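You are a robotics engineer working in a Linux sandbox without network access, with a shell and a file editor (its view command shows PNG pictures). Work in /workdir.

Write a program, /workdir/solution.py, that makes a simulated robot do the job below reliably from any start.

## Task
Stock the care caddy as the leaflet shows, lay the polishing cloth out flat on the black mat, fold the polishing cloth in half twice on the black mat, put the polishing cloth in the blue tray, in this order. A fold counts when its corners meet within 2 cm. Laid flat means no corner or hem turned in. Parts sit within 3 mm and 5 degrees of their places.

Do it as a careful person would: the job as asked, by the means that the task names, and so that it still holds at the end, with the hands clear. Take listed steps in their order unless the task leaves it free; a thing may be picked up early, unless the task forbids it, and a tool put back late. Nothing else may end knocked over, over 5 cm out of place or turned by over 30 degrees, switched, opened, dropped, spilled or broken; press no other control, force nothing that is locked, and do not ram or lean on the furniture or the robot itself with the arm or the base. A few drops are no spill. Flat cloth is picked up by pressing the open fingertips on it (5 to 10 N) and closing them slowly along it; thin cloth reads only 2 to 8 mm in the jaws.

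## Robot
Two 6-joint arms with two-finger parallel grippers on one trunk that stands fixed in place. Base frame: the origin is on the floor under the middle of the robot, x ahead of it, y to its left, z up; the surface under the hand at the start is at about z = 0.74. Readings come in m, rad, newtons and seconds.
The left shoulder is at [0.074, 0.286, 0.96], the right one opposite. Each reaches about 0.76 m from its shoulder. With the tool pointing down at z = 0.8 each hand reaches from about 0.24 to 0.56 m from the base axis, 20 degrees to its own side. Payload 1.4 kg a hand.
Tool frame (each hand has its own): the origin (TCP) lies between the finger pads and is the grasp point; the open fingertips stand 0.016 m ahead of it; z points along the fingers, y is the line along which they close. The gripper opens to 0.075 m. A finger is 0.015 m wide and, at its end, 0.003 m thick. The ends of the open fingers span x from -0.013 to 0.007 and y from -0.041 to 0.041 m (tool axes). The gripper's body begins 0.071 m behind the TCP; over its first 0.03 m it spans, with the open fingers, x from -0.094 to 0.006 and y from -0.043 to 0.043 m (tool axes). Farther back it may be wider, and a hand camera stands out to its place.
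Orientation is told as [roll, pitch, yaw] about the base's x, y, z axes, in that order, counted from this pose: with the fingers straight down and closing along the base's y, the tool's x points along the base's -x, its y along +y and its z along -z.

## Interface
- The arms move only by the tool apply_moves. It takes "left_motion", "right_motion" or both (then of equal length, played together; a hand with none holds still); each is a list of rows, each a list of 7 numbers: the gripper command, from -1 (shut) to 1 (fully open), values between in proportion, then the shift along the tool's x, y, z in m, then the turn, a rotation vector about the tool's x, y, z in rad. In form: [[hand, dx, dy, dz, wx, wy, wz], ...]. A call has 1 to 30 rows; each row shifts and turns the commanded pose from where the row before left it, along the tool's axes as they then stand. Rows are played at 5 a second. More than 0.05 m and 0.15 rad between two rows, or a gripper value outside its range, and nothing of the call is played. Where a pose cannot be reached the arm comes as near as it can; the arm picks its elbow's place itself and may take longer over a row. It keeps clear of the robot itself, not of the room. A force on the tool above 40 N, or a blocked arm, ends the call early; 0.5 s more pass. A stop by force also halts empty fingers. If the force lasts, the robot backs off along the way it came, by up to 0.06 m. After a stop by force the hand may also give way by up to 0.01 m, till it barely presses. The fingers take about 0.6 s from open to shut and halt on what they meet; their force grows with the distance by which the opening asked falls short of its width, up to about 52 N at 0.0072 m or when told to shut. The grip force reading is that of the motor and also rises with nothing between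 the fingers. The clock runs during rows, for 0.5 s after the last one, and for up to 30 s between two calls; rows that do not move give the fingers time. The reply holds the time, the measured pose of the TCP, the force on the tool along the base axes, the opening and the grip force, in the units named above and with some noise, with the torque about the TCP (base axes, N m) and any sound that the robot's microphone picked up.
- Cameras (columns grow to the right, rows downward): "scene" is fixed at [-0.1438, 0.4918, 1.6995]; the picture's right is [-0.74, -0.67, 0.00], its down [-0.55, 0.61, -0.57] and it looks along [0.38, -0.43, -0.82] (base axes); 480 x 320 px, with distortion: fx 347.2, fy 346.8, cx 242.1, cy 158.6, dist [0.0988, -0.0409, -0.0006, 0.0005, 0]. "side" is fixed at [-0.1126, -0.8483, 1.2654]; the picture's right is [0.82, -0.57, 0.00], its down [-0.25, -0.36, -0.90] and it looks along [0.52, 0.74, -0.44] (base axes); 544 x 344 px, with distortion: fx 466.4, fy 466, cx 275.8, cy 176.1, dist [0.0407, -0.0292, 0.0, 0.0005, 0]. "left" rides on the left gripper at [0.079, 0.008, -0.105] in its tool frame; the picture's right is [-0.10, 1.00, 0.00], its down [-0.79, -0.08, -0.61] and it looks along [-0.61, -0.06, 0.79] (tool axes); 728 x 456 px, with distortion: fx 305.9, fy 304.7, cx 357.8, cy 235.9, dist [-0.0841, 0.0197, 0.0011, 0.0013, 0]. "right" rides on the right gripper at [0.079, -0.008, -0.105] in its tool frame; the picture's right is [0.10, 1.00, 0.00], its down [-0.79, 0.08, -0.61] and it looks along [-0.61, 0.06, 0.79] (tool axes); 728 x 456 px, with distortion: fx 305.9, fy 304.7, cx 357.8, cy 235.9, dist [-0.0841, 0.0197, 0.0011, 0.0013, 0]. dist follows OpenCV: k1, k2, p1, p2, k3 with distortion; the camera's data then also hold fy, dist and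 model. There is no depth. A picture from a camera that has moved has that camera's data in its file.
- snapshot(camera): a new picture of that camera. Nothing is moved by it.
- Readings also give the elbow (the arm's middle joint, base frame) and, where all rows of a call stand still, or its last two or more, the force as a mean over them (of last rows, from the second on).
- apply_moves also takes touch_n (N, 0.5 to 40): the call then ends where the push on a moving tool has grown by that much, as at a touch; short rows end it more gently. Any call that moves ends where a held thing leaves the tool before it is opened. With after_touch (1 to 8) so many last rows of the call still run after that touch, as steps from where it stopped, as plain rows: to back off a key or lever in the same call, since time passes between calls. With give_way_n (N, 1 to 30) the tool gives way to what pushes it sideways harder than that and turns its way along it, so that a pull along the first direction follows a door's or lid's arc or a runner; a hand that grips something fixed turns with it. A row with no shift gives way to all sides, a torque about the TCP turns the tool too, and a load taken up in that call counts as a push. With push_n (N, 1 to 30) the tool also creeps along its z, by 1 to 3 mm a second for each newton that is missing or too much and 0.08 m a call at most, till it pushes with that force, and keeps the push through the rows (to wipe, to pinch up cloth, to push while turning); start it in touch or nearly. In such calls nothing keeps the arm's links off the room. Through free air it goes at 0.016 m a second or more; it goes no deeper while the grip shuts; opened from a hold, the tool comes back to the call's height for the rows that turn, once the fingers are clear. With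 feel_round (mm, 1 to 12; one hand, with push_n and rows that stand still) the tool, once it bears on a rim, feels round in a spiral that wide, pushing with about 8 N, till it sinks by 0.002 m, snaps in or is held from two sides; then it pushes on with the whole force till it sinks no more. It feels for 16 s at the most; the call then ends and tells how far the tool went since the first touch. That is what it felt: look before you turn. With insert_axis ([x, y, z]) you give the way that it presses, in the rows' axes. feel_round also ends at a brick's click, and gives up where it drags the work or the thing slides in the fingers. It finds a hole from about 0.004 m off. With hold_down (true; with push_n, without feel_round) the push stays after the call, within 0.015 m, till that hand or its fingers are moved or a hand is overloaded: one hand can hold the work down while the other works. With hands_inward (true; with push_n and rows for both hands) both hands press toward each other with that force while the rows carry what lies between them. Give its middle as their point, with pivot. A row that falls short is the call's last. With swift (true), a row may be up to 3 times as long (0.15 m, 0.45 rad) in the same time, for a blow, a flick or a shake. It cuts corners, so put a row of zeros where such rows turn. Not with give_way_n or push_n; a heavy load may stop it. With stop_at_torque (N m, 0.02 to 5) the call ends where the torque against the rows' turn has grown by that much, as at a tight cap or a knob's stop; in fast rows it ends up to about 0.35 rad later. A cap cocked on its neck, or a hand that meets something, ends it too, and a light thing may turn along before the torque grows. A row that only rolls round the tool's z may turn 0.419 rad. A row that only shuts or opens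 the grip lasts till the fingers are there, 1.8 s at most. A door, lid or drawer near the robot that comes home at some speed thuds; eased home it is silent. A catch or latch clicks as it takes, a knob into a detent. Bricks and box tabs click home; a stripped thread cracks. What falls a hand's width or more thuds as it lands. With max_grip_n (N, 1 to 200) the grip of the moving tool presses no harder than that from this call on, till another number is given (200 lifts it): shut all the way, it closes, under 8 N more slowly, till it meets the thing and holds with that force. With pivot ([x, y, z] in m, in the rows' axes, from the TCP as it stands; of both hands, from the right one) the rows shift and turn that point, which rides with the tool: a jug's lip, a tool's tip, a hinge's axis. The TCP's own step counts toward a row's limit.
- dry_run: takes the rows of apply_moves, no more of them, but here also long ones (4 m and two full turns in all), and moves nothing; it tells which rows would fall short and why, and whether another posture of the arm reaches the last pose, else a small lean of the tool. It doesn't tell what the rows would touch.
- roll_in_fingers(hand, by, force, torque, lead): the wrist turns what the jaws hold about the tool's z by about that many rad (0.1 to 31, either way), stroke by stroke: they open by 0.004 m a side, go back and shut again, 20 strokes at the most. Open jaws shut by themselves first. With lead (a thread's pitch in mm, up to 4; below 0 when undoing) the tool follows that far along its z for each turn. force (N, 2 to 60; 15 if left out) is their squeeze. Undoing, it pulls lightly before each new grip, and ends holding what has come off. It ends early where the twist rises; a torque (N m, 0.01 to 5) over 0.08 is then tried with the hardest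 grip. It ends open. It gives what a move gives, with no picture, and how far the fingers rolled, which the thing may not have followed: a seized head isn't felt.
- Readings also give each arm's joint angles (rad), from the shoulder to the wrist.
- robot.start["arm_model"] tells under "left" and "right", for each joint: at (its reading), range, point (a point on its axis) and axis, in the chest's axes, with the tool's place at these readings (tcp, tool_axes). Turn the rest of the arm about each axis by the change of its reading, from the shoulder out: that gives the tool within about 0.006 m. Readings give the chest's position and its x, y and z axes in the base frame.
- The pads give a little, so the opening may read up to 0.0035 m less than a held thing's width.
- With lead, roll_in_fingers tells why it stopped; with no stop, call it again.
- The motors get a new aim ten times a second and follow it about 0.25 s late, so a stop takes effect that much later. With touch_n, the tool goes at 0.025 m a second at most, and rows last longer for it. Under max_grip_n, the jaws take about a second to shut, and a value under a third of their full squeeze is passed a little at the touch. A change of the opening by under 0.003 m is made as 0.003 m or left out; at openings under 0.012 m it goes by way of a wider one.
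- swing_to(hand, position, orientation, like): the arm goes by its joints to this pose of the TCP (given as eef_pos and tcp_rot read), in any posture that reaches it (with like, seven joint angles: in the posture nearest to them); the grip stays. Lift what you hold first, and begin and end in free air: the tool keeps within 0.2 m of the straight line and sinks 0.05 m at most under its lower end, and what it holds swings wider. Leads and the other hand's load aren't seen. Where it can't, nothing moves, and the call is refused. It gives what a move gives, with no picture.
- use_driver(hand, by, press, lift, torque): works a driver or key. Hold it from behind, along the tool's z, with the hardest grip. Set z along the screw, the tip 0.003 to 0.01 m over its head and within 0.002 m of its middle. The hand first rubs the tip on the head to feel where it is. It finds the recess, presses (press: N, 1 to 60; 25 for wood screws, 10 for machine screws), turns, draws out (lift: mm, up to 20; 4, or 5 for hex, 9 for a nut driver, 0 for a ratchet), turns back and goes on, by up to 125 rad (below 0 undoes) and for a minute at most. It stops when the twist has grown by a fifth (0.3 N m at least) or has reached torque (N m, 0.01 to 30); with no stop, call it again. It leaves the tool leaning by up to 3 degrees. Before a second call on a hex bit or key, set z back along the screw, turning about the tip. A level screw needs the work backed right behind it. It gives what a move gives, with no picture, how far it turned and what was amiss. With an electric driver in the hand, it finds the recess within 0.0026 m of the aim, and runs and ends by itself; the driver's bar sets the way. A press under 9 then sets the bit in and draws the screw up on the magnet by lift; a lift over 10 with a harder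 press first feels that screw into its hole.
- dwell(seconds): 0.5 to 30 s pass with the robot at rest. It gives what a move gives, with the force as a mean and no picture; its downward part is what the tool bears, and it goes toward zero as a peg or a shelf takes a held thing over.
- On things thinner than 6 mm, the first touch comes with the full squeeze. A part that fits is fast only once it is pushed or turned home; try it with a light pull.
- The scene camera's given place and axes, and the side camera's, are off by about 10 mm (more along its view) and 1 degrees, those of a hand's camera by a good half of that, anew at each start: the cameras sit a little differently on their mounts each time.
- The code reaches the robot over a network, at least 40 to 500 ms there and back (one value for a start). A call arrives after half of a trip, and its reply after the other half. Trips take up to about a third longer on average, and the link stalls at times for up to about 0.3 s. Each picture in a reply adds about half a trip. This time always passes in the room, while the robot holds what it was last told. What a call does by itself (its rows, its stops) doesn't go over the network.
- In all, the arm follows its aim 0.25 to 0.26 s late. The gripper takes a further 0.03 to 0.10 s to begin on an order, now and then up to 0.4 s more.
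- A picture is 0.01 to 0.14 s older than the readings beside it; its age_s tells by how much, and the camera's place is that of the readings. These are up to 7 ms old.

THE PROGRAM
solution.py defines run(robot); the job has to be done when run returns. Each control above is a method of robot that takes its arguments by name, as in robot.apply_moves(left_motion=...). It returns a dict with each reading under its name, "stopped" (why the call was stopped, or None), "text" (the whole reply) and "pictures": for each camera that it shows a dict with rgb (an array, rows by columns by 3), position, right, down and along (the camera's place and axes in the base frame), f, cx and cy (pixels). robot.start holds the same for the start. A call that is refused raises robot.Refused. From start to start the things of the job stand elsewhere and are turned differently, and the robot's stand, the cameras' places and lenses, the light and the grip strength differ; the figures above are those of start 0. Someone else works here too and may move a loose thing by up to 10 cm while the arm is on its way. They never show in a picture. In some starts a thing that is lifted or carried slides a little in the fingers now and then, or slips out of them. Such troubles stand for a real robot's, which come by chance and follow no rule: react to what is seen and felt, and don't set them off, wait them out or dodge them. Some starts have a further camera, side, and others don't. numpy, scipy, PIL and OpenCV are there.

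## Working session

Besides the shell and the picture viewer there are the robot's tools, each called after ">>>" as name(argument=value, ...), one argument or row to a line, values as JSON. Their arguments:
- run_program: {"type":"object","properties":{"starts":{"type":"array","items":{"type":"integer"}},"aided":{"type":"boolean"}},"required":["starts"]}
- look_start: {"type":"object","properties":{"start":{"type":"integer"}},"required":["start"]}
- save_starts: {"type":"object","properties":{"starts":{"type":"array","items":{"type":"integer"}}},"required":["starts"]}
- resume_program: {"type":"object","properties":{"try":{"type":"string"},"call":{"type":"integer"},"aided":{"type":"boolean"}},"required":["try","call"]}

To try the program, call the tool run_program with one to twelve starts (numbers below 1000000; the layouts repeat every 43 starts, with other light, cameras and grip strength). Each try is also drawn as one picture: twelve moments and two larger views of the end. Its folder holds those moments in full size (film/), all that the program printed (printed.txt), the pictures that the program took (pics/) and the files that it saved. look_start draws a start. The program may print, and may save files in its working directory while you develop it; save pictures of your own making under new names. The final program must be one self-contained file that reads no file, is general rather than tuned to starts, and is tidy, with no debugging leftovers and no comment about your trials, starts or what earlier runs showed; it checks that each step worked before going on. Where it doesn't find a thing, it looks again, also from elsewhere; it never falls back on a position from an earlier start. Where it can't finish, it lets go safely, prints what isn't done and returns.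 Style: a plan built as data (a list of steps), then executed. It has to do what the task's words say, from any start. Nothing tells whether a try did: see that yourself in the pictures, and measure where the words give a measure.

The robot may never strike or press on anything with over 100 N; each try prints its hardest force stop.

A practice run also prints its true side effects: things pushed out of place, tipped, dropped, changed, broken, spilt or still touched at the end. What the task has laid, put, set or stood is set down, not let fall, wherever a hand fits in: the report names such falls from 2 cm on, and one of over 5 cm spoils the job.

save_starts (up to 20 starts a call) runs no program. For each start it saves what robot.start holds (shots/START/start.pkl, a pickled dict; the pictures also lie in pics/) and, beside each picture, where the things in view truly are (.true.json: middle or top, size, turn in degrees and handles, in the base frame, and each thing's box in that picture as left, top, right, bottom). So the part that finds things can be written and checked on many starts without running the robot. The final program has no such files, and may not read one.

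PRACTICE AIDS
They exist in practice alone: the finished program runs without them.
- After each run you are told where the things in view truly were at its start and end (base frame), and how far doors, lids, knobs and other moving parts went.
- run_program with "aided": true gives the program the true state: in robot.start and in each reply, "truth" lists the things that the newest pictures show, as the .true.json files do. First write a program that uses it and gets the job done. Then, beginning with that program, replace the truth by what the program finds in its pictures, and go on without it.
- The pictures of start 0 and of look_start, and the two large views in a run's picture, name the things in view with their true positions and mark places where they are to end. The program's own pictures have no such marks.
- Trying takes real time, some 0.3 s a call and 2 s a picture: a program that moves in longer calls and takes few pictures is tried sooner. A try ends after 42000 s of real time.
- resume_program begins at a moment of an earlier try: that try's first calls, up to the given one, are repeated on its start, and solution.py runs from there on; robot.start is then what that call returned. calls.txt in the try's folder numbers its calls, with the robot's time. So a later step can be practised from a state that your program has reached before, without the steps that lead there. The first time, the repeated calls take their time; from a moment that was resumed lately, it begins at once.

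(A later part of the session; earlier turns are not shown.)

```bash
cd /workdir; cat src/i_part_sight.py src/j_stocking.py
```

```text
class Part:
    """One of the caddy's parts, round about its axis; heights count from its foot.

    walls are (from, to, radius); rings are lines round it as (height, radius, whether it gets paler upward);
    patches are (height, radius, tints, their spread), the first being the top face."""

    BLUR = 0.011  # the share by which blurred edges make it seem farther off than it is

    def __init__(self, name, top, walls, rings, grip, patches):
        self.name, self.walls, self.rings = name, walls, rings
        self.height, self.top_radius = top
        self.radius = max(radius for _, _, radius in walls)
        self.grip_height, self.grip_width = grip
        self.patch_heights, self.patch_radii, self.tints, self.spreads = map(np.array, zip(*patches))

    def post(self, foot):
        return Post(foot + self.height * UP, self.radius)

    def corners(self):
        sizes = [(z, radius) for *ends, radius in self.walls for z in ends] + [(0.0, self.radius), (self.height, self.top_radius)]
        return np.vstack([z * UP + radius * circle(12) for z, radius in sizes])

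    def outline(self, eye):
        """The top's rim, the flanks and the near half of each ring, as seen from the eye."""
        facing, far = heading(eye), math.hypot(eye[0], eye[1])
        ring = circle(28)
        pieces = [(self.height * UP + self.top_radius * ring, np.cross(ring, UP), ring)]
        if far > 1.4 * self.radius:
            arc = level(facing + np.linspace(-0.8, 0.8, 15) * math.acos(self.radius / far))
            pieces += [(z * UP + radius * arc, np.cross(arc, UP), np.tile(UP, (15, 1))) for z, radius, _ in self.rings]
            for low, high, radius in self.walls:
                sides = level(facing + np.array([-1, 1]) * math.acos(radius / far))
                pieces += [(z * UP + radius * sides, np.tile(UP, (2, 1)), sides) for z in np.arange(low + 0.001, high, 0.003)]
        return [np.vstack(column) for column in zip(*pieces)]

    def edges(self, view, points, pixels, normals, reach):
        rise = np.gradient(profiles(view.cached(root_colours), pixels, normals, reach), axis=1)
        rise = ndimage.gaussian_filter1d(rise, 0.8 if reach > 4 else 0.3, axis=1) / 0.22
        paler = sum(way * (points[:, 2:] == z) for z, _, way in self.rings)
        return np.where(paler == 0, np.linalg.norm(rise, axis=2), 1.5 * paler * rise[..., 2])

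    def oddness(self, view, foot):
        """How far the colours of its top and near side are off what they should be, in spreads squared."""
        eye = view.pose[:3, 3]
        arc = level(heading(eye - foot) + np.linspace(-0.8, 0.8, 9))
        spots = [z * UP + radius * (arc if i else circle(9)) for i, (z, radius) in enumerate(zip(self.patch_heights, self.patch_radii))]
        pixels = view.project(foot + np.array(spots))
        seen = sample((~view.hidden).astype(np.float32), pixels).mean(axis=1) > 0.6
        seen[1:] &= apart(eye, foot) - self.radius > 0.12 * (eye[2] - foot[2])
        off = (np.median(sample(view.cached(tints), pixels), axis=1) - self.tints) / self.spreads
        return np.mean(np.where(seen, np.minimum(np.sum(off ** 2, axis=1), 24), [24, 5, 5]))

    def match(self, view, pose, reaches, spread, hidden=False, starts=None):
        """Its pose as fitted to the picture from this guess, and the share of its outline that fits."""
        local = inverse(view.pose) @ pose
        found = match_outline(view, self, lambda six: local @ nudge(six), reaches, spread, hidden, starts)
        return (pose @ nudge(found[0]), found[2]) if found else (pose, 0.0)

    def candidates(self, view, centre, half, count):
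        """Feet of the likeliest places at which the picture shows a disc like its top."""
        step = 0.0015
        grid = level_grid([*centre[:2], 0], half, step, TABLE_Z + self.height)
        pixels = view.project(grid)
        down, across = np.gradient(sample(view.cached(root_colours), pixels), axis=(0, 1))
        rise = down + 1j * across
        free = ndimage.binary_erosion(sample((~view.hidden).astype(np.float32), pixels) > 0.99)
        lines = free * np.sum(rise ** 2, axis=2) / (np.sum(np.abs(rise) ** 2, axis=2) + 0.1)
        offsets = np.add.outer(np.arange(-22, 23), 1j * np.arange(-22, 23))
        ring = np.exp(-(np.abs(offsets) - self.top_radius / step) ** 2 / 1.5)
        score = signal.fftconvolve(lines, ring / ring.sum() * np.exp(-2j * np.angle(offsets)), "same").real
        best = (score == ndimage.maximum_filter(score, 9)) & (score > 0.2)
        return [at_height(point, TABLE_Z) for point in grid[best][np.argsort(-score[best])[:count]]]


def root_colours(rgb):
    return np.sqrt(cv2.GaussianBlur(rgb.astype(np.float32), (0, 0), 0.7))


def tints(rgb):
    """Brightness, redness and yellowness, each counted from that of the green table."""
    logs = log_colours(rgb)
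    image = np.dstack([logs.mean(axis=2), logs[..., 0] - logs[..., 1], yellowness(rgb)])
    table = (greenness(rgb) > 0.07) & (greenness(rgb) < 0.3) & (logs[..., 1] > logs[..., 0])
    return image - np.median(image[table] if table.sum() > 500 else image.reshape(-1, 3), axis=0)


POT = dict(top=(0.0468, 0.0149), walls=[(0.0057, 0.0263, 0.0149), (0.035, 0.046, 0.015)],
           rings=[(0.0057, 0.0149, 1), (0.0263, 0.0149, -1)], grip=(0.042, 0.030))
PARTS = [
    Part("floor oil bottle", top=(0.0998, 0.0108), walls=[(0.003, 0.046, 0.0188), (0.048, 0.068, 0.0193), (0.086, 0.099, 0.0108)],
         rings=[(0.0003, 0.019, 0), (0.0475, 0.0193, 1), (0.0682, 0.0193, -1), (0.0858, 0.0108, 0)], grip=(0.060, 0.038),
         patches=[(0.100, 0.005, (-0.5, 0.14, -0.03), (0.45, 0.04, 0.08)), (0.025, 0.019, (-0.8, -0.24, 0.15), (0.35, 0.07, 0.08)),
                  (0.080, 0.015, (-0.3, -0.2, 0.13), (0.3, 0.12, 0.08))]),
    Part("beeswax jar", top=(0.0398, 0.0269), walls=[(0.0042, 0.0248, 0.0264), (0.029, 0.039, 0.027)],
         rings=[(0.0042, 0.0264, 1), (0.0248, 0.0264, -1)], grip=(0.036, 0.054),
         patches=[(0.040, 0.013, (0.3, 0.19, 0.75), (0.3, 0.1, 0.45)), (0.015, 0.027, (-0.16, 0.18, 0.18), (0.4, 0.04, 0.14)),
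                  (0.034, 0.027, (-0.37, 0.33, 1.1), (0.35, 0.07, 0.35))]),
    Part("felt buffer", top=(0.0475, 0.0133), walls=[(0.002, 0.016, 0.022), (0.030, 0.044, 0.0151)],
         rings=[(0.0003, 0.0217, 0), (0.0085, 0.0218, -1), (0.0169, 0.0217, 0), (0.024, 0.0121, 0)], grip=(0.044, 0.030),
         patches=[(0.048, 0.007, (0.3, 0.32, 0.36), (0.2, 0.08, 0.1)), (0.012, 0.022, (-0.38, 0.35, 0.4), (0.35, 0.05, 0.08)),
                  (0.036, 0.015, (-0.25, 0.41, 0.52), (0.35, 0.04, 0.07))]),
    Part("light stain pot", **POT,
         patches=[(0.047, 0.007, (0.54, 0.13, 0.05), (0.2, 0.05, 0.11)), (0.015, 0.015, (-0.13, 0.17, 0.13), (0.35, 0.04, 0.07)),
                  (0.038, 0.015, (0.05, 0.21, 0.26), (0.3, 0.04, 0.09))]),
    Part("dark stain pot", **POT,
         patches=[(0.047, 0.007, (-0.3, 0.36, 0.2), (0.35, 0.13, 0.14)), (0.015, 0.015, (-0.17, 0.16, 0.13), (0.4, 0.04, 0.07)),
                  (0.038, 0.015, (-1.0, 0.33, 0.29), (0.3, 0.12, 0.11))])]


class Stocking:
    """Finding the parts and standing each in its hole, with the right hand."""

    SIDE = "right"
    STANCES = [(0.17, 0.24, 0.0), (0.13, 0.24, -0.7), (0.13, 0.24, 0.7), (0.03, 0.22, 0.0), (0.24, 0.3, -0.3)]
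    NUDGES = 0.0015 * np.array([[0, 0], [0, 0], [1, 0], [-1, 0], [0, 1], [0, -1]])

    def __init__(self, cell):
        self.cell, self.hand, self.things = cell, cell.hands[self.SIDE], cell.room.things
        self.loose, self.feet = list(PARTS), {}
        self.held = None

    def note(self, part, foot):
        self.feet[part] = foot
        self.things[part.name] = part.post(foot)

    def forget(self, part):
        self.feet.pop(part, None)
        self.things.pop(part.name, None)

    def note_caddy(self, caddy):
        self.cell.caddy = caddy
        self.things["caddy"] = Block(*caddy.box())
        for part in set(PARTS) - set(self.loose):
            self.note(part, self.seat_of(part))

    def seat_of(self, part):
        return self.cell.caddy.hole(part.name) - HOLE_DEPTH * UP

    def masked(self, view):
        """Pixels that the standing parts cover."""
        return np.any([view.hidden] + [view.covered_by(part.post(foot).corners(), 3) for part, foot in self.feet.items()], axis=0)

    def spot(self, view):
        """Notes where the picture shows loose parts standing on the table, and returns those."""
        found = []
        for part in self.loose:
            for foot in part.candidates(view, self.cell.mat.place + [-0.02, -0.28, 0], (0.28, 0.42), 18):
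                if self.things["caddy"].distance(foot + 0.01 * UP) > 0.005 and part.oddness(view, foot) < 11:
                    pose, share = part.match(view, frame(np.eye(3), foot), (4, 3), [0.01, 0.01, 0.003] + [0.001] * 3)
                    found.append((min(share, 0.75) - part.oddness(view, pose[:3, 3]) / 14, part, at_height(pose[:3, 3], TABLE_Z)))
        taken = {}
        for score, part, foot in sorted(found, key=lambda f: -f[0]):
            if score > 0.25 and part not in taken and all(apart(foot, at) > 0.028 for at in taken.values()):
                taken[part] = foot
                self.note(part, foot)
        return set(taken)

    def search(self, part):
        """Looks for the loose parts, from one place after another till it has seen them all; true if it saw this one."""
        cell, seen = self.cell, set()
        for stance in self.STANCES:
            view = cell.look_at(self.SIDE, cell.caddy.place, *stance)
            if not seen:
                score, caddy = locate(view, Caddy, cell.caddy.place, 0.13, 30, self.masked(view))
                if score > 0.3 and apart(caddy.place, cell.caddy.place) > 0.012:
                    cell.caddy = caddy
                if not self.feet:
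                    cell.learn([view], [cell.mat, cell.caddy])
                self.note_caddy(cell.caddy)
            seen |= self.spot(view)
            if len(seen) == len(self.loose):
                break
        return part in seen

    @staticmethod
    def holding(part, foot, yaw, lean):
        """The hand's pose when it holds the part with its foot at this point."""
        return frame(tool_axes(yaw, lean), foot + part.grip_height * UP)

    @staticmethod
    def opening(part):
        return min(OPEN_WIDTH, part.grip_width + 0.024)

    def tightness(self, part, foot, lean, width, skip=()):
        """Yaws at which the hand can come down on a part that stands here, with a cost for each."""
        radial = self.cell.radial(self.SIDE, foot)
        yaws = radial + np.radians(np.arange(-105, 106, 15))
        poses = self.holding(part, foot, yaws, lean)
        room = np.min([self.cell.room_at(self.SIDE, raised(poses, rise), width, (part.name, *skip)) for rise in (0.0, 0.025, 0.06)], axis=0)
        eyes = raised(poses @ self.cell.arms[self.SIDE].mount(), 0.06)[:, :3, 3]
        blind = eyes[:, 0] + (foot[0] - part.radius - eyes[:, 0]) * (eyes[:, 2] - TRUNK_Z) / (eyes[:, 2] - foot[2]) < TRUNK_X + 0.008
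        return [(120 * max(0.016 - r, 0) + 0.15 * abs(yaw - radial) + 2 * b, yaw) for r, yaw, b in zip(room, yaws, blind) if r > 0.001]

    def route(self, part, start, end, lean, first, last):
        """Poses that carry the part from its foot at start to above end, as low as the way is clear; or None."""
        aside = np.cross(UP, unit((end - start) * [1, 1, 0]))
        rims = np.vstack([z * UP + part.radius * circle(8) for z in (0.0, 0.02, part.height)])
        for height, detour in sorted(((h, d) for h in (0.782, 0.812, 0.835, 0.865) for d in (0, 0.05, -0.05, 0.1, -0.1)),
                                     key=lambda way: way[0] + 0.2 * abs(way[1])):
            stations = np.array([[*at_height(point, height), yaw] for point, yaw in
                                 ((start, first), ((start + end) / 2 + detour * aside, (first + last) / 2), (end, last))])
            fine = np.vstack([np.linspace(a, b, 10) for a, b in zip(stations, stations[1:])])
            room = self.cell.room_at(self.SIDE, self.holding(part, fine[:, :3], fine[:, 3], lean), part.grip_width, (part.name,))
            clear = np.min([thing.distance(fine[:, None, :3] + rims).min(axis=1) for name, thing in self.things.items() if name != part.name], axis=0)
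            if all(space.min() > max(0.0, min(0.012, space[0] - 0.001, space[-1] - 0.001)) for space in (room, clear)):
                return [self.holding(part, station[:3], station[3], lean) for station in stations]
        return None

    def plan(self, part, spent):
        """The hand's poses from its grip on the part to above its hole; grips like those already spent cost more."""
        foot, seat = self.feet[part], self.seat_of(part)
        choices = [(picking + 1.5 * placing + abs(lean - 0.15) + 0.1 * abs(last - first)
                    + sum(gap(self.holding(part, foot, first, lean), pose)[1] < 0.2 for pose in spent), lean, first, last)
                   for lean in np.radians([0, 8, 16, 24, 32, -8, -16, -24])
                   for placings in [self.tightness(part, seat, lean, part.grip_width + 0.012, ["caddy"])]
                   for picking, first in self.tightness(part, foot, lean, self.opening(part)) for placing, last in placings]
        refused = set()
        for _, lean, first, last in sorted(choices)[:300]:
            grip = self.holding(part, foot, first, lean)
            way = (lean, first) not in refused and self.route(part, foot, seat, lean, first, last)
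            if way and not self.cell.can({self.SIDE: [raised(grip, 0.06), shifted(grip, [-0.004, 0, -0.002])]}, self.opening(part)):
                refused.add((lean, first))
            elif way and self.cell.can({self.SIDE: way + [self.holding(part, seat, last, lean)]}, part.grip_width):
                return [grip] + way
        raise Trouble(f"there is no clear way to carry the {part.name}")

    def holds(self, part):
        return abs(self.hand.width - part.grip_width + 0.001) < 0.007 and self.hand.grip < -0.9

    def grip(self, part, pose):
        """Comes down on a part from just above and takes hold of it."""
        cell, side = self.cell, self.SIDE
        cell.move({side: raised(pose, 0.035)}, speed=0.1)
        cell.rig.trim([side], 0.002)
        if cell.move({side: pose}, speed=0.08, rest=1):
            return False
        cell.rig.trim([side])
        cell.set_grips({side: grip_for(part.grip_width + 0.004)}, 2)
        cell.set_grips({side: -1.0}, 2)
        return self.holds(part)

    def fetch(self, part, spent):
        """Takes the part. Returns the poses that carry it, or None if it is no longer where it was."""
        cell, side = self.cell, self.SIDE
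        for _ in range(4):
            known = dict(self.feet)
            way = self.plan(part, spent)
            cell.travel({side: raised(way[0], 0.06)}, {side: self.opening(part)}, rest=1)
            if part not in self.spot(cell.look(side)):
                break
            if all(other in known and apart(foot, known[other]) < 0.015 for other, foot in self.feet.items()):
                foot = self.feet[part]
                way[:2] = [shifted(pose, foot - known[part]) for pose in way[:2]]
                if not self.grip(part, way[0]):
                    self.let_go(part)
                    break
                self.held = inverse(cell.pose(side)) @ frame(np.eye(3), foot)
                self.held[1, 3] = -part.grip_height * self.held[1, 2]
                self.forget(part)
                return way
        spent.append(way[0])
        return None

    def see_held(self, part, view):
        """Puts right how the part lies in the hand."""
        eye, found = view.mount[:3, 3], []
        for starts in (guesses((0, 0.008, 0.001), (2, 0.006, 0.002)), guesses((0, 0.006, 0.0015), (2, 0.004, 0.002), (4, 0.35, 0.05)),
                       guesses((0, 0.018, 0.002), (2, 0.018, 0.002), (4, 0.2, 0.1))):
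            seen = match_outline(view, part, lambda six: inverse(view.mount) @ nudge(six) @ self.held, (5, 3, 2),
                                 [0.01, 0.003, 0.01, 0.05, 0.3, 0.001], starts=starts)
            found += [(seen[2], shifted(nudge(seen[0]) @ self.held, part.BLUR * eye))] if seen else []
            if seen and seen[2] > 0.62:
                break
        share, held = max(found, key=lambda f: f[0], default=(0.0, None))
        say('  held', round(share, 2), len(found))
        if share > 0.4:
            self.held = held

    def see_caddy(self, view, hidden):
        """How the hand truly stands to the caddy, as a shift in its own axes; None if the caddy is not there."""
        caddy = self.cell.caddy
        seen = sight(view, caddy, caddy.place, (6, 4, 3), [0.008] * 3 + [0.01] * 3, hidden, guesses((0, 0.016, 0.002), (1, 0.016, 0.002)))
        say('  caddy', seen and round(seen[2], 2))
        return nudge(seen[0]) if seen and seen[2] > 0.6 else None

    def measure(self, part):
        view = self.cell.look(self.SIDE)
        self.see_held(part, view)
        return self.see_caddy(view, self.masked(view) | view.covered_by(apply(view.tool @ self.held, part.corners()), 4))

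    def foot_off(self, part, fix):
        """Where the held part's foot is, from the middle of its hole's rim."""
        return (self.cell.pose(self.SIDE) @ fix @ self.held)[:3, 3] - self.cell.caddy.hole(part.name)

    def upright(self, foot, fix=np.eye(4)):
        """The hand's pose in which the held part stands upright with its foot at this point."""
        axes = (self.cell.pose(self.SIDE) @ fix @ self.held)[:3, :3]
        return frame(rot(np.cross(axes[:, 2], UP)) @ axes, foot) @ inverse(self.held) @ inverse(fix)

    def lower(self, part, fix, heights, aside=(0, 0)):
        """Brings the part down over its hole by steps, making up at each for how far it has strayed."""
        for height in heights:
            off = at_height(aside, height)
            self.cell.move({self.SIDE: self.upright(self.cell.caddy.hole(part.name) + off, fix)}, speed=0.04)
            self.hand.allow_for((self.foot_off(part, fix) - off) * [1, 1, height > 0.003] * (height > 0))
            say('    at', height, self.foot_off(part, fix) * 1000, self.hand.force)

    def seat(self, part):
        """Lowers the held part into its hole; true once a picture shows it on the hole's floor."""
        fix = self.measure(part)
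        for aside in self.NUDGES:
            if fix is None or not self.holds(part):
                return False
            self.lower(part, fix, [0.012, 0.008])
            fix = self.measure(part)
            if fix is None or not self.holds(part):
                return False
            sight_line = heading(-self.cell.pose(self.SIDE)[:3, 0])
            aside = rot(sight_line * UP)[:2, :2] @ aside
            self.lower(part, fix, [0.006, 0.004, 0.002, 0.0005, -0.008], aside)
            if self.foot_off(part, fix)[2] < -0.005:
                self.lower(part, fix, [-HOLE_DEPTH - 0.004])
            tag('seated'); fix = self.measure(part); tag('seat')
            say('  down', fix is not None and self.foot_off(part, fix) * 1000)
            if fix is not None and self.foot_off(part, fix)[2] < 0.004 - HOLE_DEPTH:
                return True
            self.cell.shift({self.SIDE: 0.01 * UP}, speed=0.05)
        return False

    def let_go(self, part):
        cell, side = self.cell, self.SIDE
        cell.set_grips({side: max(self.hand.grip, grip_for(part.grip_width + 0.012))}, 2)
        cell.move({side: raised(cell.pose(side), 0.06)}, speed=0.1, persist=True)

    def put_back(self, part, way):
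        """Carries the held part back to where it stood."""
        cell, side = self.cell, self.SIDE
        cell.move({side: [raised(cell.pose(side), 0.02)] + way[:0:-1]}, speed=0.1, persist=True)
        if self.holds(part):
            cell.move({side: self.upright(at_height(way[0][:3, 3], TABLE_Z - 0.003))}, speed=0.06, rest=1)

    def seated(self, part):
        """Whether a picture shows the part upright in its hole."""
        view, foot = self.cell.look(self.SIDE), self.seat_of(part)
        fix = self.see_caddy(view, self.masked(view) | view.covered_by(part.post(foot).corners(), 3))
        if fix is not None:
            view.pose = view.tool @ fix @ view.mount
        pose, share = part.match(view, frame(np.eye(3), foot), (4, 3), [0.003, 0.003, 0.004, 0.02, 0.02, 0.001],
                                 starts=guesses((0, 0.003, 0.0015), (1, 0.003, 0.0015)))
        top = apply(pose, part.height * UP) - foot - part.height * UP
        say('  seated?', top * 1000, np.degrees(pose[:2, 2]), round(share, 2))
        return share > 0.35 and np.linalg.norm(top) < 0.006 and pose[2, 2] > math.cos(0.09)

    def stock(self, part):
        cell, side, spent = self.cell, self.SIDE, []
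        cell.travel({"left": cell.home("left")})
        for _ in range(6):
            tag('search')
            if not self.search(part):
                say('NOT FOUND', TR(part.name)); break
            say(part.name, {p.name[:5]: ((f - at_height(TR(p.name)['centre'], TABLE_Z))[:2] * 1000).round().tolist() for p, f in self.feet.items() if p in self.loose and TR(p.name)})
            tag('fetch'); way = self.fetch(part, spent)
            say('  fetch', way and [np.round([*tips_of(p), math.degrees(heading(-p[:3, 0])), -math.degrees(math.asin(p[2, 0]))], 3) for p in (way[0], way[-1])], self.hand.width, self.hand.force)
            if not way:
                continue
            tag('seat')
            done = not cell.move({side: way[1:]}, speed=0.1) and self.holds(part) and self.seat(part)
            if not done and self.holds(part):
                spent.append(way[0]); say('PUT BACK')
                self.put_back(part, way)
            self.let_go(part)
            tag('check' if done else 'lost')
            ok = self.seated(part); t = TR(part.name); say('  RESULT', part.name, done, ok, ((np.array(t['centre']) - TR('care caddy')['centre'])[:2] - HOLES[part.name][:2]) * 1000, t['foot_top_z'], t['tilt'])
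            if ok:
                self.loose.remove(part)
                self.note(part, self.seat_of(part))
                return
        raise Trouble(f"the {part.name} could not be put in its hole")
```

```bash
cd /workdir; cat src/c_view.py src/d_landmarks.py
```

```text
class View:
    """A picture with its lens, and the camera's pose (right, down, along) in the base frame."""

    def __init__(self, picture):
        self.rgb = np.ascontiguousarray(picture["rgb"], np.uint8)
        self.height, self.width = self.rgb.shape[:2]
        self.focal = np.array([picture["f"], picture.get("fy", picture["f"])], float)
        self.centre = np.array([picture["cx"], picture["cy"]], float)
        self.dist = np.array(picture.get("dist", np.zeros(5)), float)
        axes = np.column_stack([picture["right"], picture["down"], picture["along"]])
        self.told = frame(Rotation.from_matrix(axes).as_matrix(), picture["position"])
        self.pose = self.told.copy()
        self.hidden = np.zeros((self.height, self.width), bool)
        self.images = {}

    def cached(self, convert):
        if convert not in self.images:
            self.images[convert] = convert(self.rgb)
        return self.images[convert]

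    def lens(self, local):
        """Pixels of points given in the camera's own axes; nan where they are far out of sight."""
        depth = np.maximum(local[..., 2], 1e-6)
        x, y = local[..., 0] / depth, local[..., 1] / depth
        r2 = x * x + y * y
        k1, k2, p1, p2, k3 = self.dist
        gain = np.where(r2 < 4.0, 1 + r2 * (k1 + r2 * (k2 + r2 * k3)), np.nan)
        u = x * gain + 2 * p1 * x * y + p2 * (r2 + 2 * x * x)
        v = y * gain + p1 * (r2 + 2 * y * y) + 2 * p2 * x * y
        return np.stack([u, v], -1) * self.focal + self.centre

    def project(self, points, pose=None):
        return self.lens(apply(inverse(self.pose if pose is None else pose), points))

    def local_rays(self, pixels):
        matrix = np.array([[self.focal[0], 0, self.centre[0]], [0, self.focal[1], self.centre[1]], [0, 0, 1]])
        pixels = np.asarray(pixels, float)
        flat = cv2.undistortPointsIter(pixels.reshape(-1, 1, 2), matrix, self.dist, None, None,
                                       (cv2.TERM_CRITERIA_COUNT, 20, 0)).reshape(pixels.shape)
        return np.concatenate([flat, np.ones_like(flat[..., :1])], -1)

    def rays(self, pixels):
        return self.local_rays(pixels) @ self.pose[:3, :3].T

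    def on_plane(self, pixels, z):
        rays, eye = self.rays(pixels), self.pose[:3, 3]
        return eye + rays * ((z - eye[2]) / np.minimum(rays[..., 2:], -1e-6))

    def hide_balls(self, middles, radii):
        mask = np.zeros(self.hidden.shape, np.uint8)
        local = apply(inverse(self.pose), middles)
        for point, pixel, radius in zip(local, self.lens(local), radii):
            if np.isfinite(pixel).all():
                size = self.focal[0] * radius * np.linalg.norm(point) / point[2] ** 2
                cv2.circle(mask, (round(pixel[0]), round(pixel[1])), round(size) + 3, 1, -1)
        self.hidden = self.hidden | (mask > 0)

    def hide_ledge(self, x, z):
        """Hides what lies behind a level ledge that ends at this x."""
        pixels = np.stack(np.meshgrid(np.arange(4, self.width, 8), np.arange(4, self.height, 8)), -1)
        ledge = (self.on_plane(pixels, z)[..., 0] < x) & (self.rays(pixels)[..., 2] < 0)
        self.hidden = self.hidden | (cv2.resize(ledge.astype(np.float32), (self.width, self.height)) > 0.1)

    def covered_by(self, points, grow=0):
        """Mask of the pixels that a convex solid with these corners covers."""
        mask = np.zeros(self.hidden.shape, np.uint8)
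        pixels = self.project(points)
        pixels = pixels[np.isfinite(pixels).all(axis=1)]
        if len(pixels) > 2:
            hull = cv2.convexHull(np.round(pixels).astype(np.int32))
            cv2.polylines(cv2.fillConvexPoly(mask, hull, 1), [hull], True, 1, 2 * grow + 1)
        return mask > 0

    def inside(self, pixels, margin=0):
        u, v = pixels[..., 0], pixels[..., 1]
        return (u >= margin) & (v >= margin) & (u <= self.width - 1 - margin) & (v <= self.height - 1 - margin)


def sample(image, pixels):
    """The image's values at these pixels (rows by columns by 2); zero outside."""
    pixels = np.nan_to_num(pixels, nan=-9.0).astype(np.float32)
    return cv2.remap(image, pixels[..., 0], pixels[..., 1], cv2.INTER_LINEAR, borderValue=0)


def log_colours(rgb, blur=0.8):
    return np.log(cv2.GaussianBlur(rgb.astype(np.float32), (0, 0), blur) + 8.0)


def greenness(rgb, blur=0.8):
    logs = log_colours(rgb, blur)
    return logs[..., 1] - 0.5 * (logs[..., 0] + logs[..., 2])


def along_line(a, b, count):
    return np.asarray(a, float) + np.outer((np.arange(count) + 0.5) / count, np.subtract(b, a))


def picture_normals(project, points, tangents, outward):
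    """Pixels of outline points, and unit normals there that point the way of outward."""
    pixels = project(points)
    ahead = project(points + 1e-4 * tangents) - pixels
    normals = ahead[:, ::-1] * [1, -1] / np.maximum(np.linalg.norm(ahead, axis=1, keepdims=True), 1e-12)
    flip = np.sum(normals * (project(points + 1e-4 * outward) - pixels), axis=1) < 0
    return pixels, np.where(flip[:, None], -normals, normals)


def profiles(image, pixels, normals, reach):
    """Values along each normal, from -reach to reach pixels, smoothed along the outline."""
    line = pixels[:, None] + np.arange(-reach, reach + 1)[None, :, None] * normals[:, None]
    beside = (normals[:, ::-1] * [1, -1])[:, None]
    return sum(sample(image, line + k * beside) for k in (-1.5, 0, 1.5)) / 3


def peaks(score):
    """Offset from the middle column of each row's highest value, to a fraction, and that value."""
    rows = np.arange(len(score))
    best = np.argmax(score[:, 1:-1], axis=1) + 1
    before, top, after = score[rows, best - 1], score[rows, best], score[rows, best + 1]
    fraction = 0.5 * (after - before) / np.maximum(2 * top - before - after, 1e-9)
    real = (top >= before) & (top >= after)
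    return best + np.clip(fraction, -0.5, 0.5) - (score.shape[1] - 1) / 2, np.where(real, top, 0.0)


def fit(residuals, guess, spread, scale=1.0, rounds=6):
    """Least squares that shrugs off outliers; the unknowns are held near zero by their spread."""
    x, spread = np.array(guess, float), np.asarray(spread, float)
    for _ in range(rounds):
        now = np.nan_to_num(residuals(x), nan=99.0)
        columns = [np.nan_to_num(residuals(x + 1e-6 * e), nan=99.0) - now for e in np.eye(len(x))]
        jacobian = np.array(columns).T * 1e6 * spread
        step = np.zeros(len(x))
        for _ in range(5):
            weighted = jacobian.T / (scale ** 2 + (now + jacobian @ step) ** 2)
            step = -np.linalg.solve(weighted @ jacobian + np.eye(len(x)), weighted @ now + x / spread)
        x += step * spread
        if np.abs(step).max() < 1e-3:
            break
    return x


# A finger's corners as (tool x, distance outward from its inner face, tool z).
FINGER_TIP = np.array([[0.007, 0.0, 0.016], [0.007, 0.002, 0.016], [0.007, 0.0065, -0.011],
                       [-0.004, 0.0, 0.017], [-0.004, 0.002, 0.017], [-0.025, 0.0, -0.011], [-0.025, 0.0065, -0.011]])
FINGER_ROOT = np.array([[0.007, 0.0, -0.011], [0.007, 0.0065, -0.011], [-0.025, 0.0, -0.011], [-0.025, 0.0065, -0.011],
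                        [0.007, 0.023, -0.047], [0.008, 0.023, -0.07], [0.008, 0.0, -0.07],
                        [-0.068, 0.0, -0.07], [-0.068, 0.023, -0.07]])
GRIPPER_BODY = np.array([[x, y, z] for x in (0.008, -0.094) for y in (-0.043, 0.043) for z in (-0.062, -0.11)])


def finger_points(shape, width, sign):
    return shape * [1, sign, 1] + [0, sign * width / 2, 0]


def gripper_mask(view, mount, width, grow=4):
    """Pixels in which a hand's camera sees its own gripper."""
    mask = np.zeros((view.height, view.width), np.uint8)
    solids = [finger_points(shape, width, sign) for shape in (FINGER_TIP, FINGER_ROOT) for sign in (-1, 1)]
    for solid in solids + [GRIPPER_BODY]:
        local = apply(inverse(mount), solid)
        pixels = np.nan_to_num(view.lens(local), nan=2000.0)
        cv2.fillConvexPoly(mask, cv2.convexHull(np.round(pixels).astype(np.int32)), 1)
    return cv2.dilate(mask, cv2.getStructuringElement(cv2.MORPH_ELLIPSE, (2 * grow + 1,) * 2)) > 0


def finger_outline():
    """Points on the outline of the open fingers, with tangents and outward directions (tool axes)."""
    lines = [([0.007, 0.002, 0.016], [0.007, 0.0065, -0.011], [0, 1, 0], 12),
             ([0.007, 0.0065, -0.011], [0.007, 0.02, -0.04], [0, 1, 0], 8),
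             ([0.007, 0.0, 0.016], [0.007, 0.002, 0.016], [0, 0, 1], 6),
             ([0.007, 0.0, 0.016], [-0.004, 0.0, 0.017], [0, -1, 0], 6),
             ([-0.004, 0.0, 0.017], [-0.03, 0.0, -0.0205], [0, -1, 0], 12)]
    points, tangents, outward = [], [], []
    for sign in (-1, 1):
        for a, b, out, count in lines:
            a, b = finger_points(np.array([a, b]), OPEN_WIDTH, sign)
            points.append(along_line(a, b, count))
            tangents += [unit(b - a)] * count
            outward += [np.multiply(out, [1, sign, 1])] * count
    return np.vstack(points), np.array(tangents), np.array(outward, float)


def find_mount(views, told):
    """The camera's true pose on its hand, from the dark outline of the open fingers in its pictures."""
    view = views[0]
    light = np.max([log_colours(v.rgb).max(axis=2) for v in views], axis=0)
    points, tangents, outward = finger_outline()
    _, normals = picture_normals(lambda p: view.project(p, told), points, tangents, outward)
    across, deep = np.arange(-0.018, 0.0181, 0.0012), np.arange(-0.036, 0.0361, 0.003)
    shifts = np.stack(np.meshgrid(across, across, deep), -1).reshape(-1, 3)
    pixels = view.lens(apply(inverse(told), points)[None] - shifts[:, None])
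    soft = cv2.GaussianBlur(light, (0, 0), 1.2)
    contrast = np.clip(sample(soft, pixels + 3 * normals) - sample(soft, pixels - 2 * normals), -0.5, 0.5)
    six = np.r_[shifts[np.argmax(contrast.sum(axis=1))], 0, 0, 0]
    for reach in (5, 3):
        pixels, normals = picture_normals(lambda p: view.project(p, told @ nudge(six)), points, tangents, outward)
        offset, strength = peaks(np.gradient(profiles(np.exp(light / 2), pixels, normals, reach), axis=1))
        seen, keep = pixels + offset[:, None] * normals, strength > 0.2
        six = fit(lambda x: np.sum((view.project(points, told @ nudge(x)) - seen) * normals, axis=1)[keep],
                  six, [0.03] * 3 + [0.004] * 3, scale=0.7)
    return told @ nudge(six)


MAT_HALF = np.array([0.185, 0.19])
CADDY_HALF = np.array([0.068, 0.088])
CADDY_Z = 0.766
LEAFLET_WIDTH = 0.42
# The leaflet's plan: each part's hole as (x, y, radius) from the caddy's middle, x away from the robot.
HOLES = {"floor oil bottle": (0.028, 0.045, 0.0197), "beeswax jar": (0.026, -0.034, 0.0277),
         "felt buffer": (-0.036, 0.054, 0.0227), "light stain pot": (-0.040, -0.008, 0.0157),
         "dark stain pot": (-0.040, -0.060, 0.0157)}
HOLE_DEPTH = 0.014


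def circle(count):
    angles = np.linspace(0, 2 * math.pi, count, endpoint=False)
    return np.column_stack([np.cos(angles), np.sin(angles), np.zeros(count)])


def rectangle(half, z, count):
    """Points round a level rectangle, with tangents and outward directions."""
    corners = np.column_stack([np.array([[1, 1], [-1, 1], [-1, -1], [1, -1]]) * half, np.full(4, z)])
    sides = list(zip(corners, np.roll(corners, -1, axis=0)))
    tangents = np.repeat([unit(b - a) for a, b in sides], count, axis=0)
    return np.vstack([along_line(a, b, count) for a, b in sides]), tangents, np.cross(tangents, UP)


def level_frame(place):
    return frame(rot([0, 0, place[2]]), [place[0], place[1], 0])


def level_grid(place, half, step, z):
    """A grid on a level plane round a place (x, y, turn); rows run along its x."""
    x, y = np.meshgrid(*[np.arange(-round(h / step), round(h / step) + 1) * step for h in half], indexing="ij")
    return apply(level_frame(place), np.stack([x, y, np.full_like(x, z)], -1))


def yellowness(rgb):
    logs = log_colours(rgb)
    return 0.5 * (logs[..., 0] + logs[..., 1]) - logs[..., 2]


def coolness(rgb):
    logs = log_colours(rgb, 1.0)
    return 0.5 * (logs[..., 1] + logs[..., 2]) - logs[..., 0]


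def warmth(rgb):
    logs = log_colours(rgb)
    return logs[..., 0] - logs[..., 2]


def red_root(rgb):
    return np.sqrt(cv2.GaussianBlur(rgb[..., 0].astype(np.float32), (0, 0), 0.7))


class Landmark:
    """A flat box on the table, at a place (x, y, turn); its surround is the higher in some measure of colour."""

    def __init__(self, place):
        self.place = np.array(place, float)

    def outline(self, eye):
        points, tangents, outward = rectangle(self.half, self.z, 45)
        points[np.sum((eye - points) * outward, axis=1) > 0, 2] = TABLE_Z
        return points, tangents, outward

    def rise(self, view, pixels, normals, reach):
        values = profiles(view.cached(type(self).surround), pixels, normals, reach)
        return np.gradient(ndimage.gaussian_filter1d(values, 1.5 if reach > 4 else 0.6, axis=1), axis=1)

    def box(self):
        return frame(rot(self.place[2] * UP), at_height(self.place, (self.z + TABLE_Z) / 2)), (*self.half, (self.z - TABLE_Z) / 2)


class Mat(Landmark):
    name, half, z, surround, contrast = "black mat", MAT_HALF, MAT_Z, greenness, 0.12

    def edges(self, view, points, pixels, normals, reach):
        tinted = np.abs(profiles(view.cached(yellowness), pixels, normals, reach)) > 0.45
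        return self.rise(view, pixels, normals, reach) * ~ndimage.maximum_filter1d(tinted, 7, axis=1) / (0.01 if reach > 4 else 0.014)


class Tray(Landmark):
    name, half, z, surround, contrast = "blue tray", np.array([0.1025, 0.1025]), 0.760, warmth, 0.4

    def edges(self, view, points, pixels, normals, reach):
        return self.rise(view, pixels, normals, reach) / 0.04


class Caddy(Landmark):
    """Its top face is redder than its holes, its sides and the table."""

    name, half, z, surround, contrast = "caddy", CADDY_HALF, CADDY_Z, coolness, 0.3

    def hole(self, name):
        return apply(level_frame(self.place), [*HOLES[name][:2], self.z])

    def outline(self, eye):
        pieces = [rectangle(self.half, self.z, 30)]
        ring = circle(28)
        for x, y, radius in HOLES.values():
            pieces.append(([x, y, self.z] + radius * ring, np.cross(ring, UP), -ring))
        return [np.vstack(column) for column in zip(*pieces)]

    def edges(self, view, points, pixels, normals, reach):
        red = profiles(view.cached(red_root), pixels, normals, reach)
        return -np.gradient(ndimage.gaussian_filter1d(red, 1.0 if reach > 4 else 0.3, axis=1), axis=1) / 0.16


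def match_rectangle(view, kind, centre, window, widest_turn=15):
    """Best place for a landmark of this kind in the picture; returns its score (up to 4) and (x, y, turn)."""
    gap = 0.016 * kind.half.min() / MAT_HALF.min()
    step = gap / 2
    hx, hy = np.round(kind.half / step).astype(int)
    known = (~view.hidden).astype(np.float32)
    best = (0.0, None)
    for turn in np.radians(np.arange(-widest_turn, widest_turn + 1, 3)):
        grid = level_grid([*centre[:2], turn], kind.half + window + gap, step, kind.z)
        pixels = view.project(grid)
        values, seen = sample(view.cached(kind.surround), pixels), sample(known, pixels) > 0.99
        total = 0.0
        for axis, (reach, length) in enumerate([(hx, hy), (hy, hx)]):
            rise = (np.roll(values, -2, axis) - np.roll(values, 2, axis)) * np.roll(seen, 2, axis) * np.roll(seen, -2, axis)
            rise = ndimage.uniform_filter1d(np.clip(rise / kind.contrast, -1, 1), 2 * length + 1, axis=1 - axis, mode="constant")
            rise = ndimage.uniform_filter1d(rise, 3, axis=axis)
            total = total + np.roll(rise, -reach, axis) - np.roll(rise, reach, axis)
        inner = (slice(hx + 2, -hx - 2), slice(hy + 2, -hy - 2))
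        at = np.unravel_index(np.argmax(total[inner]), total[inner].shape)
        if total[inner][at] > best[0]:
            best = (float(total[inner][at]), np.r_[grid[inner][at][:2], turn])
    return best


def match_leaflet(views, mat):
    """Score (up to 1) and place of the foot of the leaflet: a long line behind the mat at which the green table ends."""
    step, best = 0.003, (0.0, None)
    for turn in np.radians(np.arange(-24, 25, 2)):
        grid = level_grid([mat.place[0] + 0.26, mat.place[1] - 0.15, turn], (0.13, 0.45), step, TABLE_Z)
        total = count = 0.0
        for view in views:
            pixels = view.project(grid)
            green, seen = sample(view.cached(greenness), pixels), sample((~view.hidden).astype(np.float32), pixels) > 0.99
            both = np.roll(seen, 3, 0) & np.roll(seen, -3, 0)
            total, count = total + both * np.clip((np.roll(green, 3, 0) - np.roll(green, -3, 0)) / 0.1, -1, 1), count + both
        score = ndimage.uniform_filter(total / (count + 0.1), (5, round(LEAFLET_WIDTH / step)), mode="constant")[6:-6]
        at = np.unravel_index(np.argmax(score), score.shape)
        if score[at] > best[0]:
            best = (float(score[at]), np.r_[grid[6:-6][at][:2], turn])
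    return best


def guesses(*spans):
    """All sixes on a grid, given (index, reach, step) for each unknown that varies."""
    values = np.meshgrid(*[np.arange(-round(reach / step), round(reach / step) + 1) * step for _, reach, step in spans])
    return sum(np.outer(value, np.eye(6)[index]) for value, (index, _, _) in zip(values, spans))


def match_outline(view, shape, seen_from, reaches, spread, hidden=False, starts=None):
    """Fits six small unknowns, from which seen_from gives the shape's pose in the camera's axes, to the picture's edges.

    Returns them, what the picture tells about them (an information matrix) and the share of points that fit."""
    free = (~(view.hidden | hidden)).astype(np.float32)

    def outline(six):
        local = seen_from(six)
        points, tangents, outward = shape.outline(inverse(local)[:3, 3])
        pixels, normals = picture_normals(lambda p: view.lens(apply(local, p)), points, tangents, outward)
        keep = view.inside(pixels, 3) & (sample(free, pixels[None])[0] > 0.99)
        return points[keep], pixels[keep], normals[keep]

    def promise(six):
        found = outline(six)
        return np.clip(shape.edges(view, *found, 2).max(axis=1), 0, 3).sum() / (len(found[0]) + 30) if len(found[0]) else 0.0

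    six = np.zeros(6) if starts is None else max(starts, key=promise)
    for reach in reaches:
        points, pixels, normals = outline(six)
        shown = len(points)
        if shown < 15:
            return None
        clear = ndimage.minimum_filter1d(profiles(free, pixels, normals, reach) > 0.99, 5, axis=1)
        offset, strength = peaks(shape.edges(view, points, pixels, normals, reach) * clear)
        strong = strength > 1
        if strong.sum() < 15:
            return None
        points, normals, seen = points[strong], normals[strong], (pixels + offset[:, None] * normals)[strong]

        def misses(x):
            return np.sum((view.lens(apply(seen_from(x), points)) - seen) * normals, axis=1)

        six = fit(misses, six, spread, scale=max(0.6, reach / 5), rounds=3)
    now = misses(six)
    good = np.abs(now) < 1.2
    jacobian = np.array([misses(six + 1e-6 * e) - now for e in np.eye(6)]).T[good] * 1e6
    return six, jacobian.T @ jacobian, good.sum() / shown


def sight(view, landmark, place, reaches, spread, hidden=False, starts=None):
    """Shifts the hand (tool axes) till the landmark's outline lies on the picture's edges."""
    ahead = inverse(view.tool) @ level_frame(place)
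    return match_outline(view, landmark, lambda six: inverse(nudge(six) @ view.mount) @ ahead, reaches, spread, hidden, starts)


def locate(view, kind, centre, window, widest_turn=15, hidden=False):
    """The share of its outline that fits, and the landmark of this kind that the picture shows near a point."""
    score, place = match_rectangle(view, kind, centre, window, widest_turn)
    if score < 1.2:
        return 0.0, None
    local = inverse(view.pose) @ level_frame(place)
    found = match_outline(view, kind(place), lambda six: local @ nudge(six), (12, 6, 3), [0.02, 0.02, 0.003, 0.01, 0.01, 0.1], hidden)
    if not found:
        return 0.0, None
    return found[2] * score / 4, kind([*apply(level_frame(place), found[0][:3])[:2], place[2] + found[0][5]])
```

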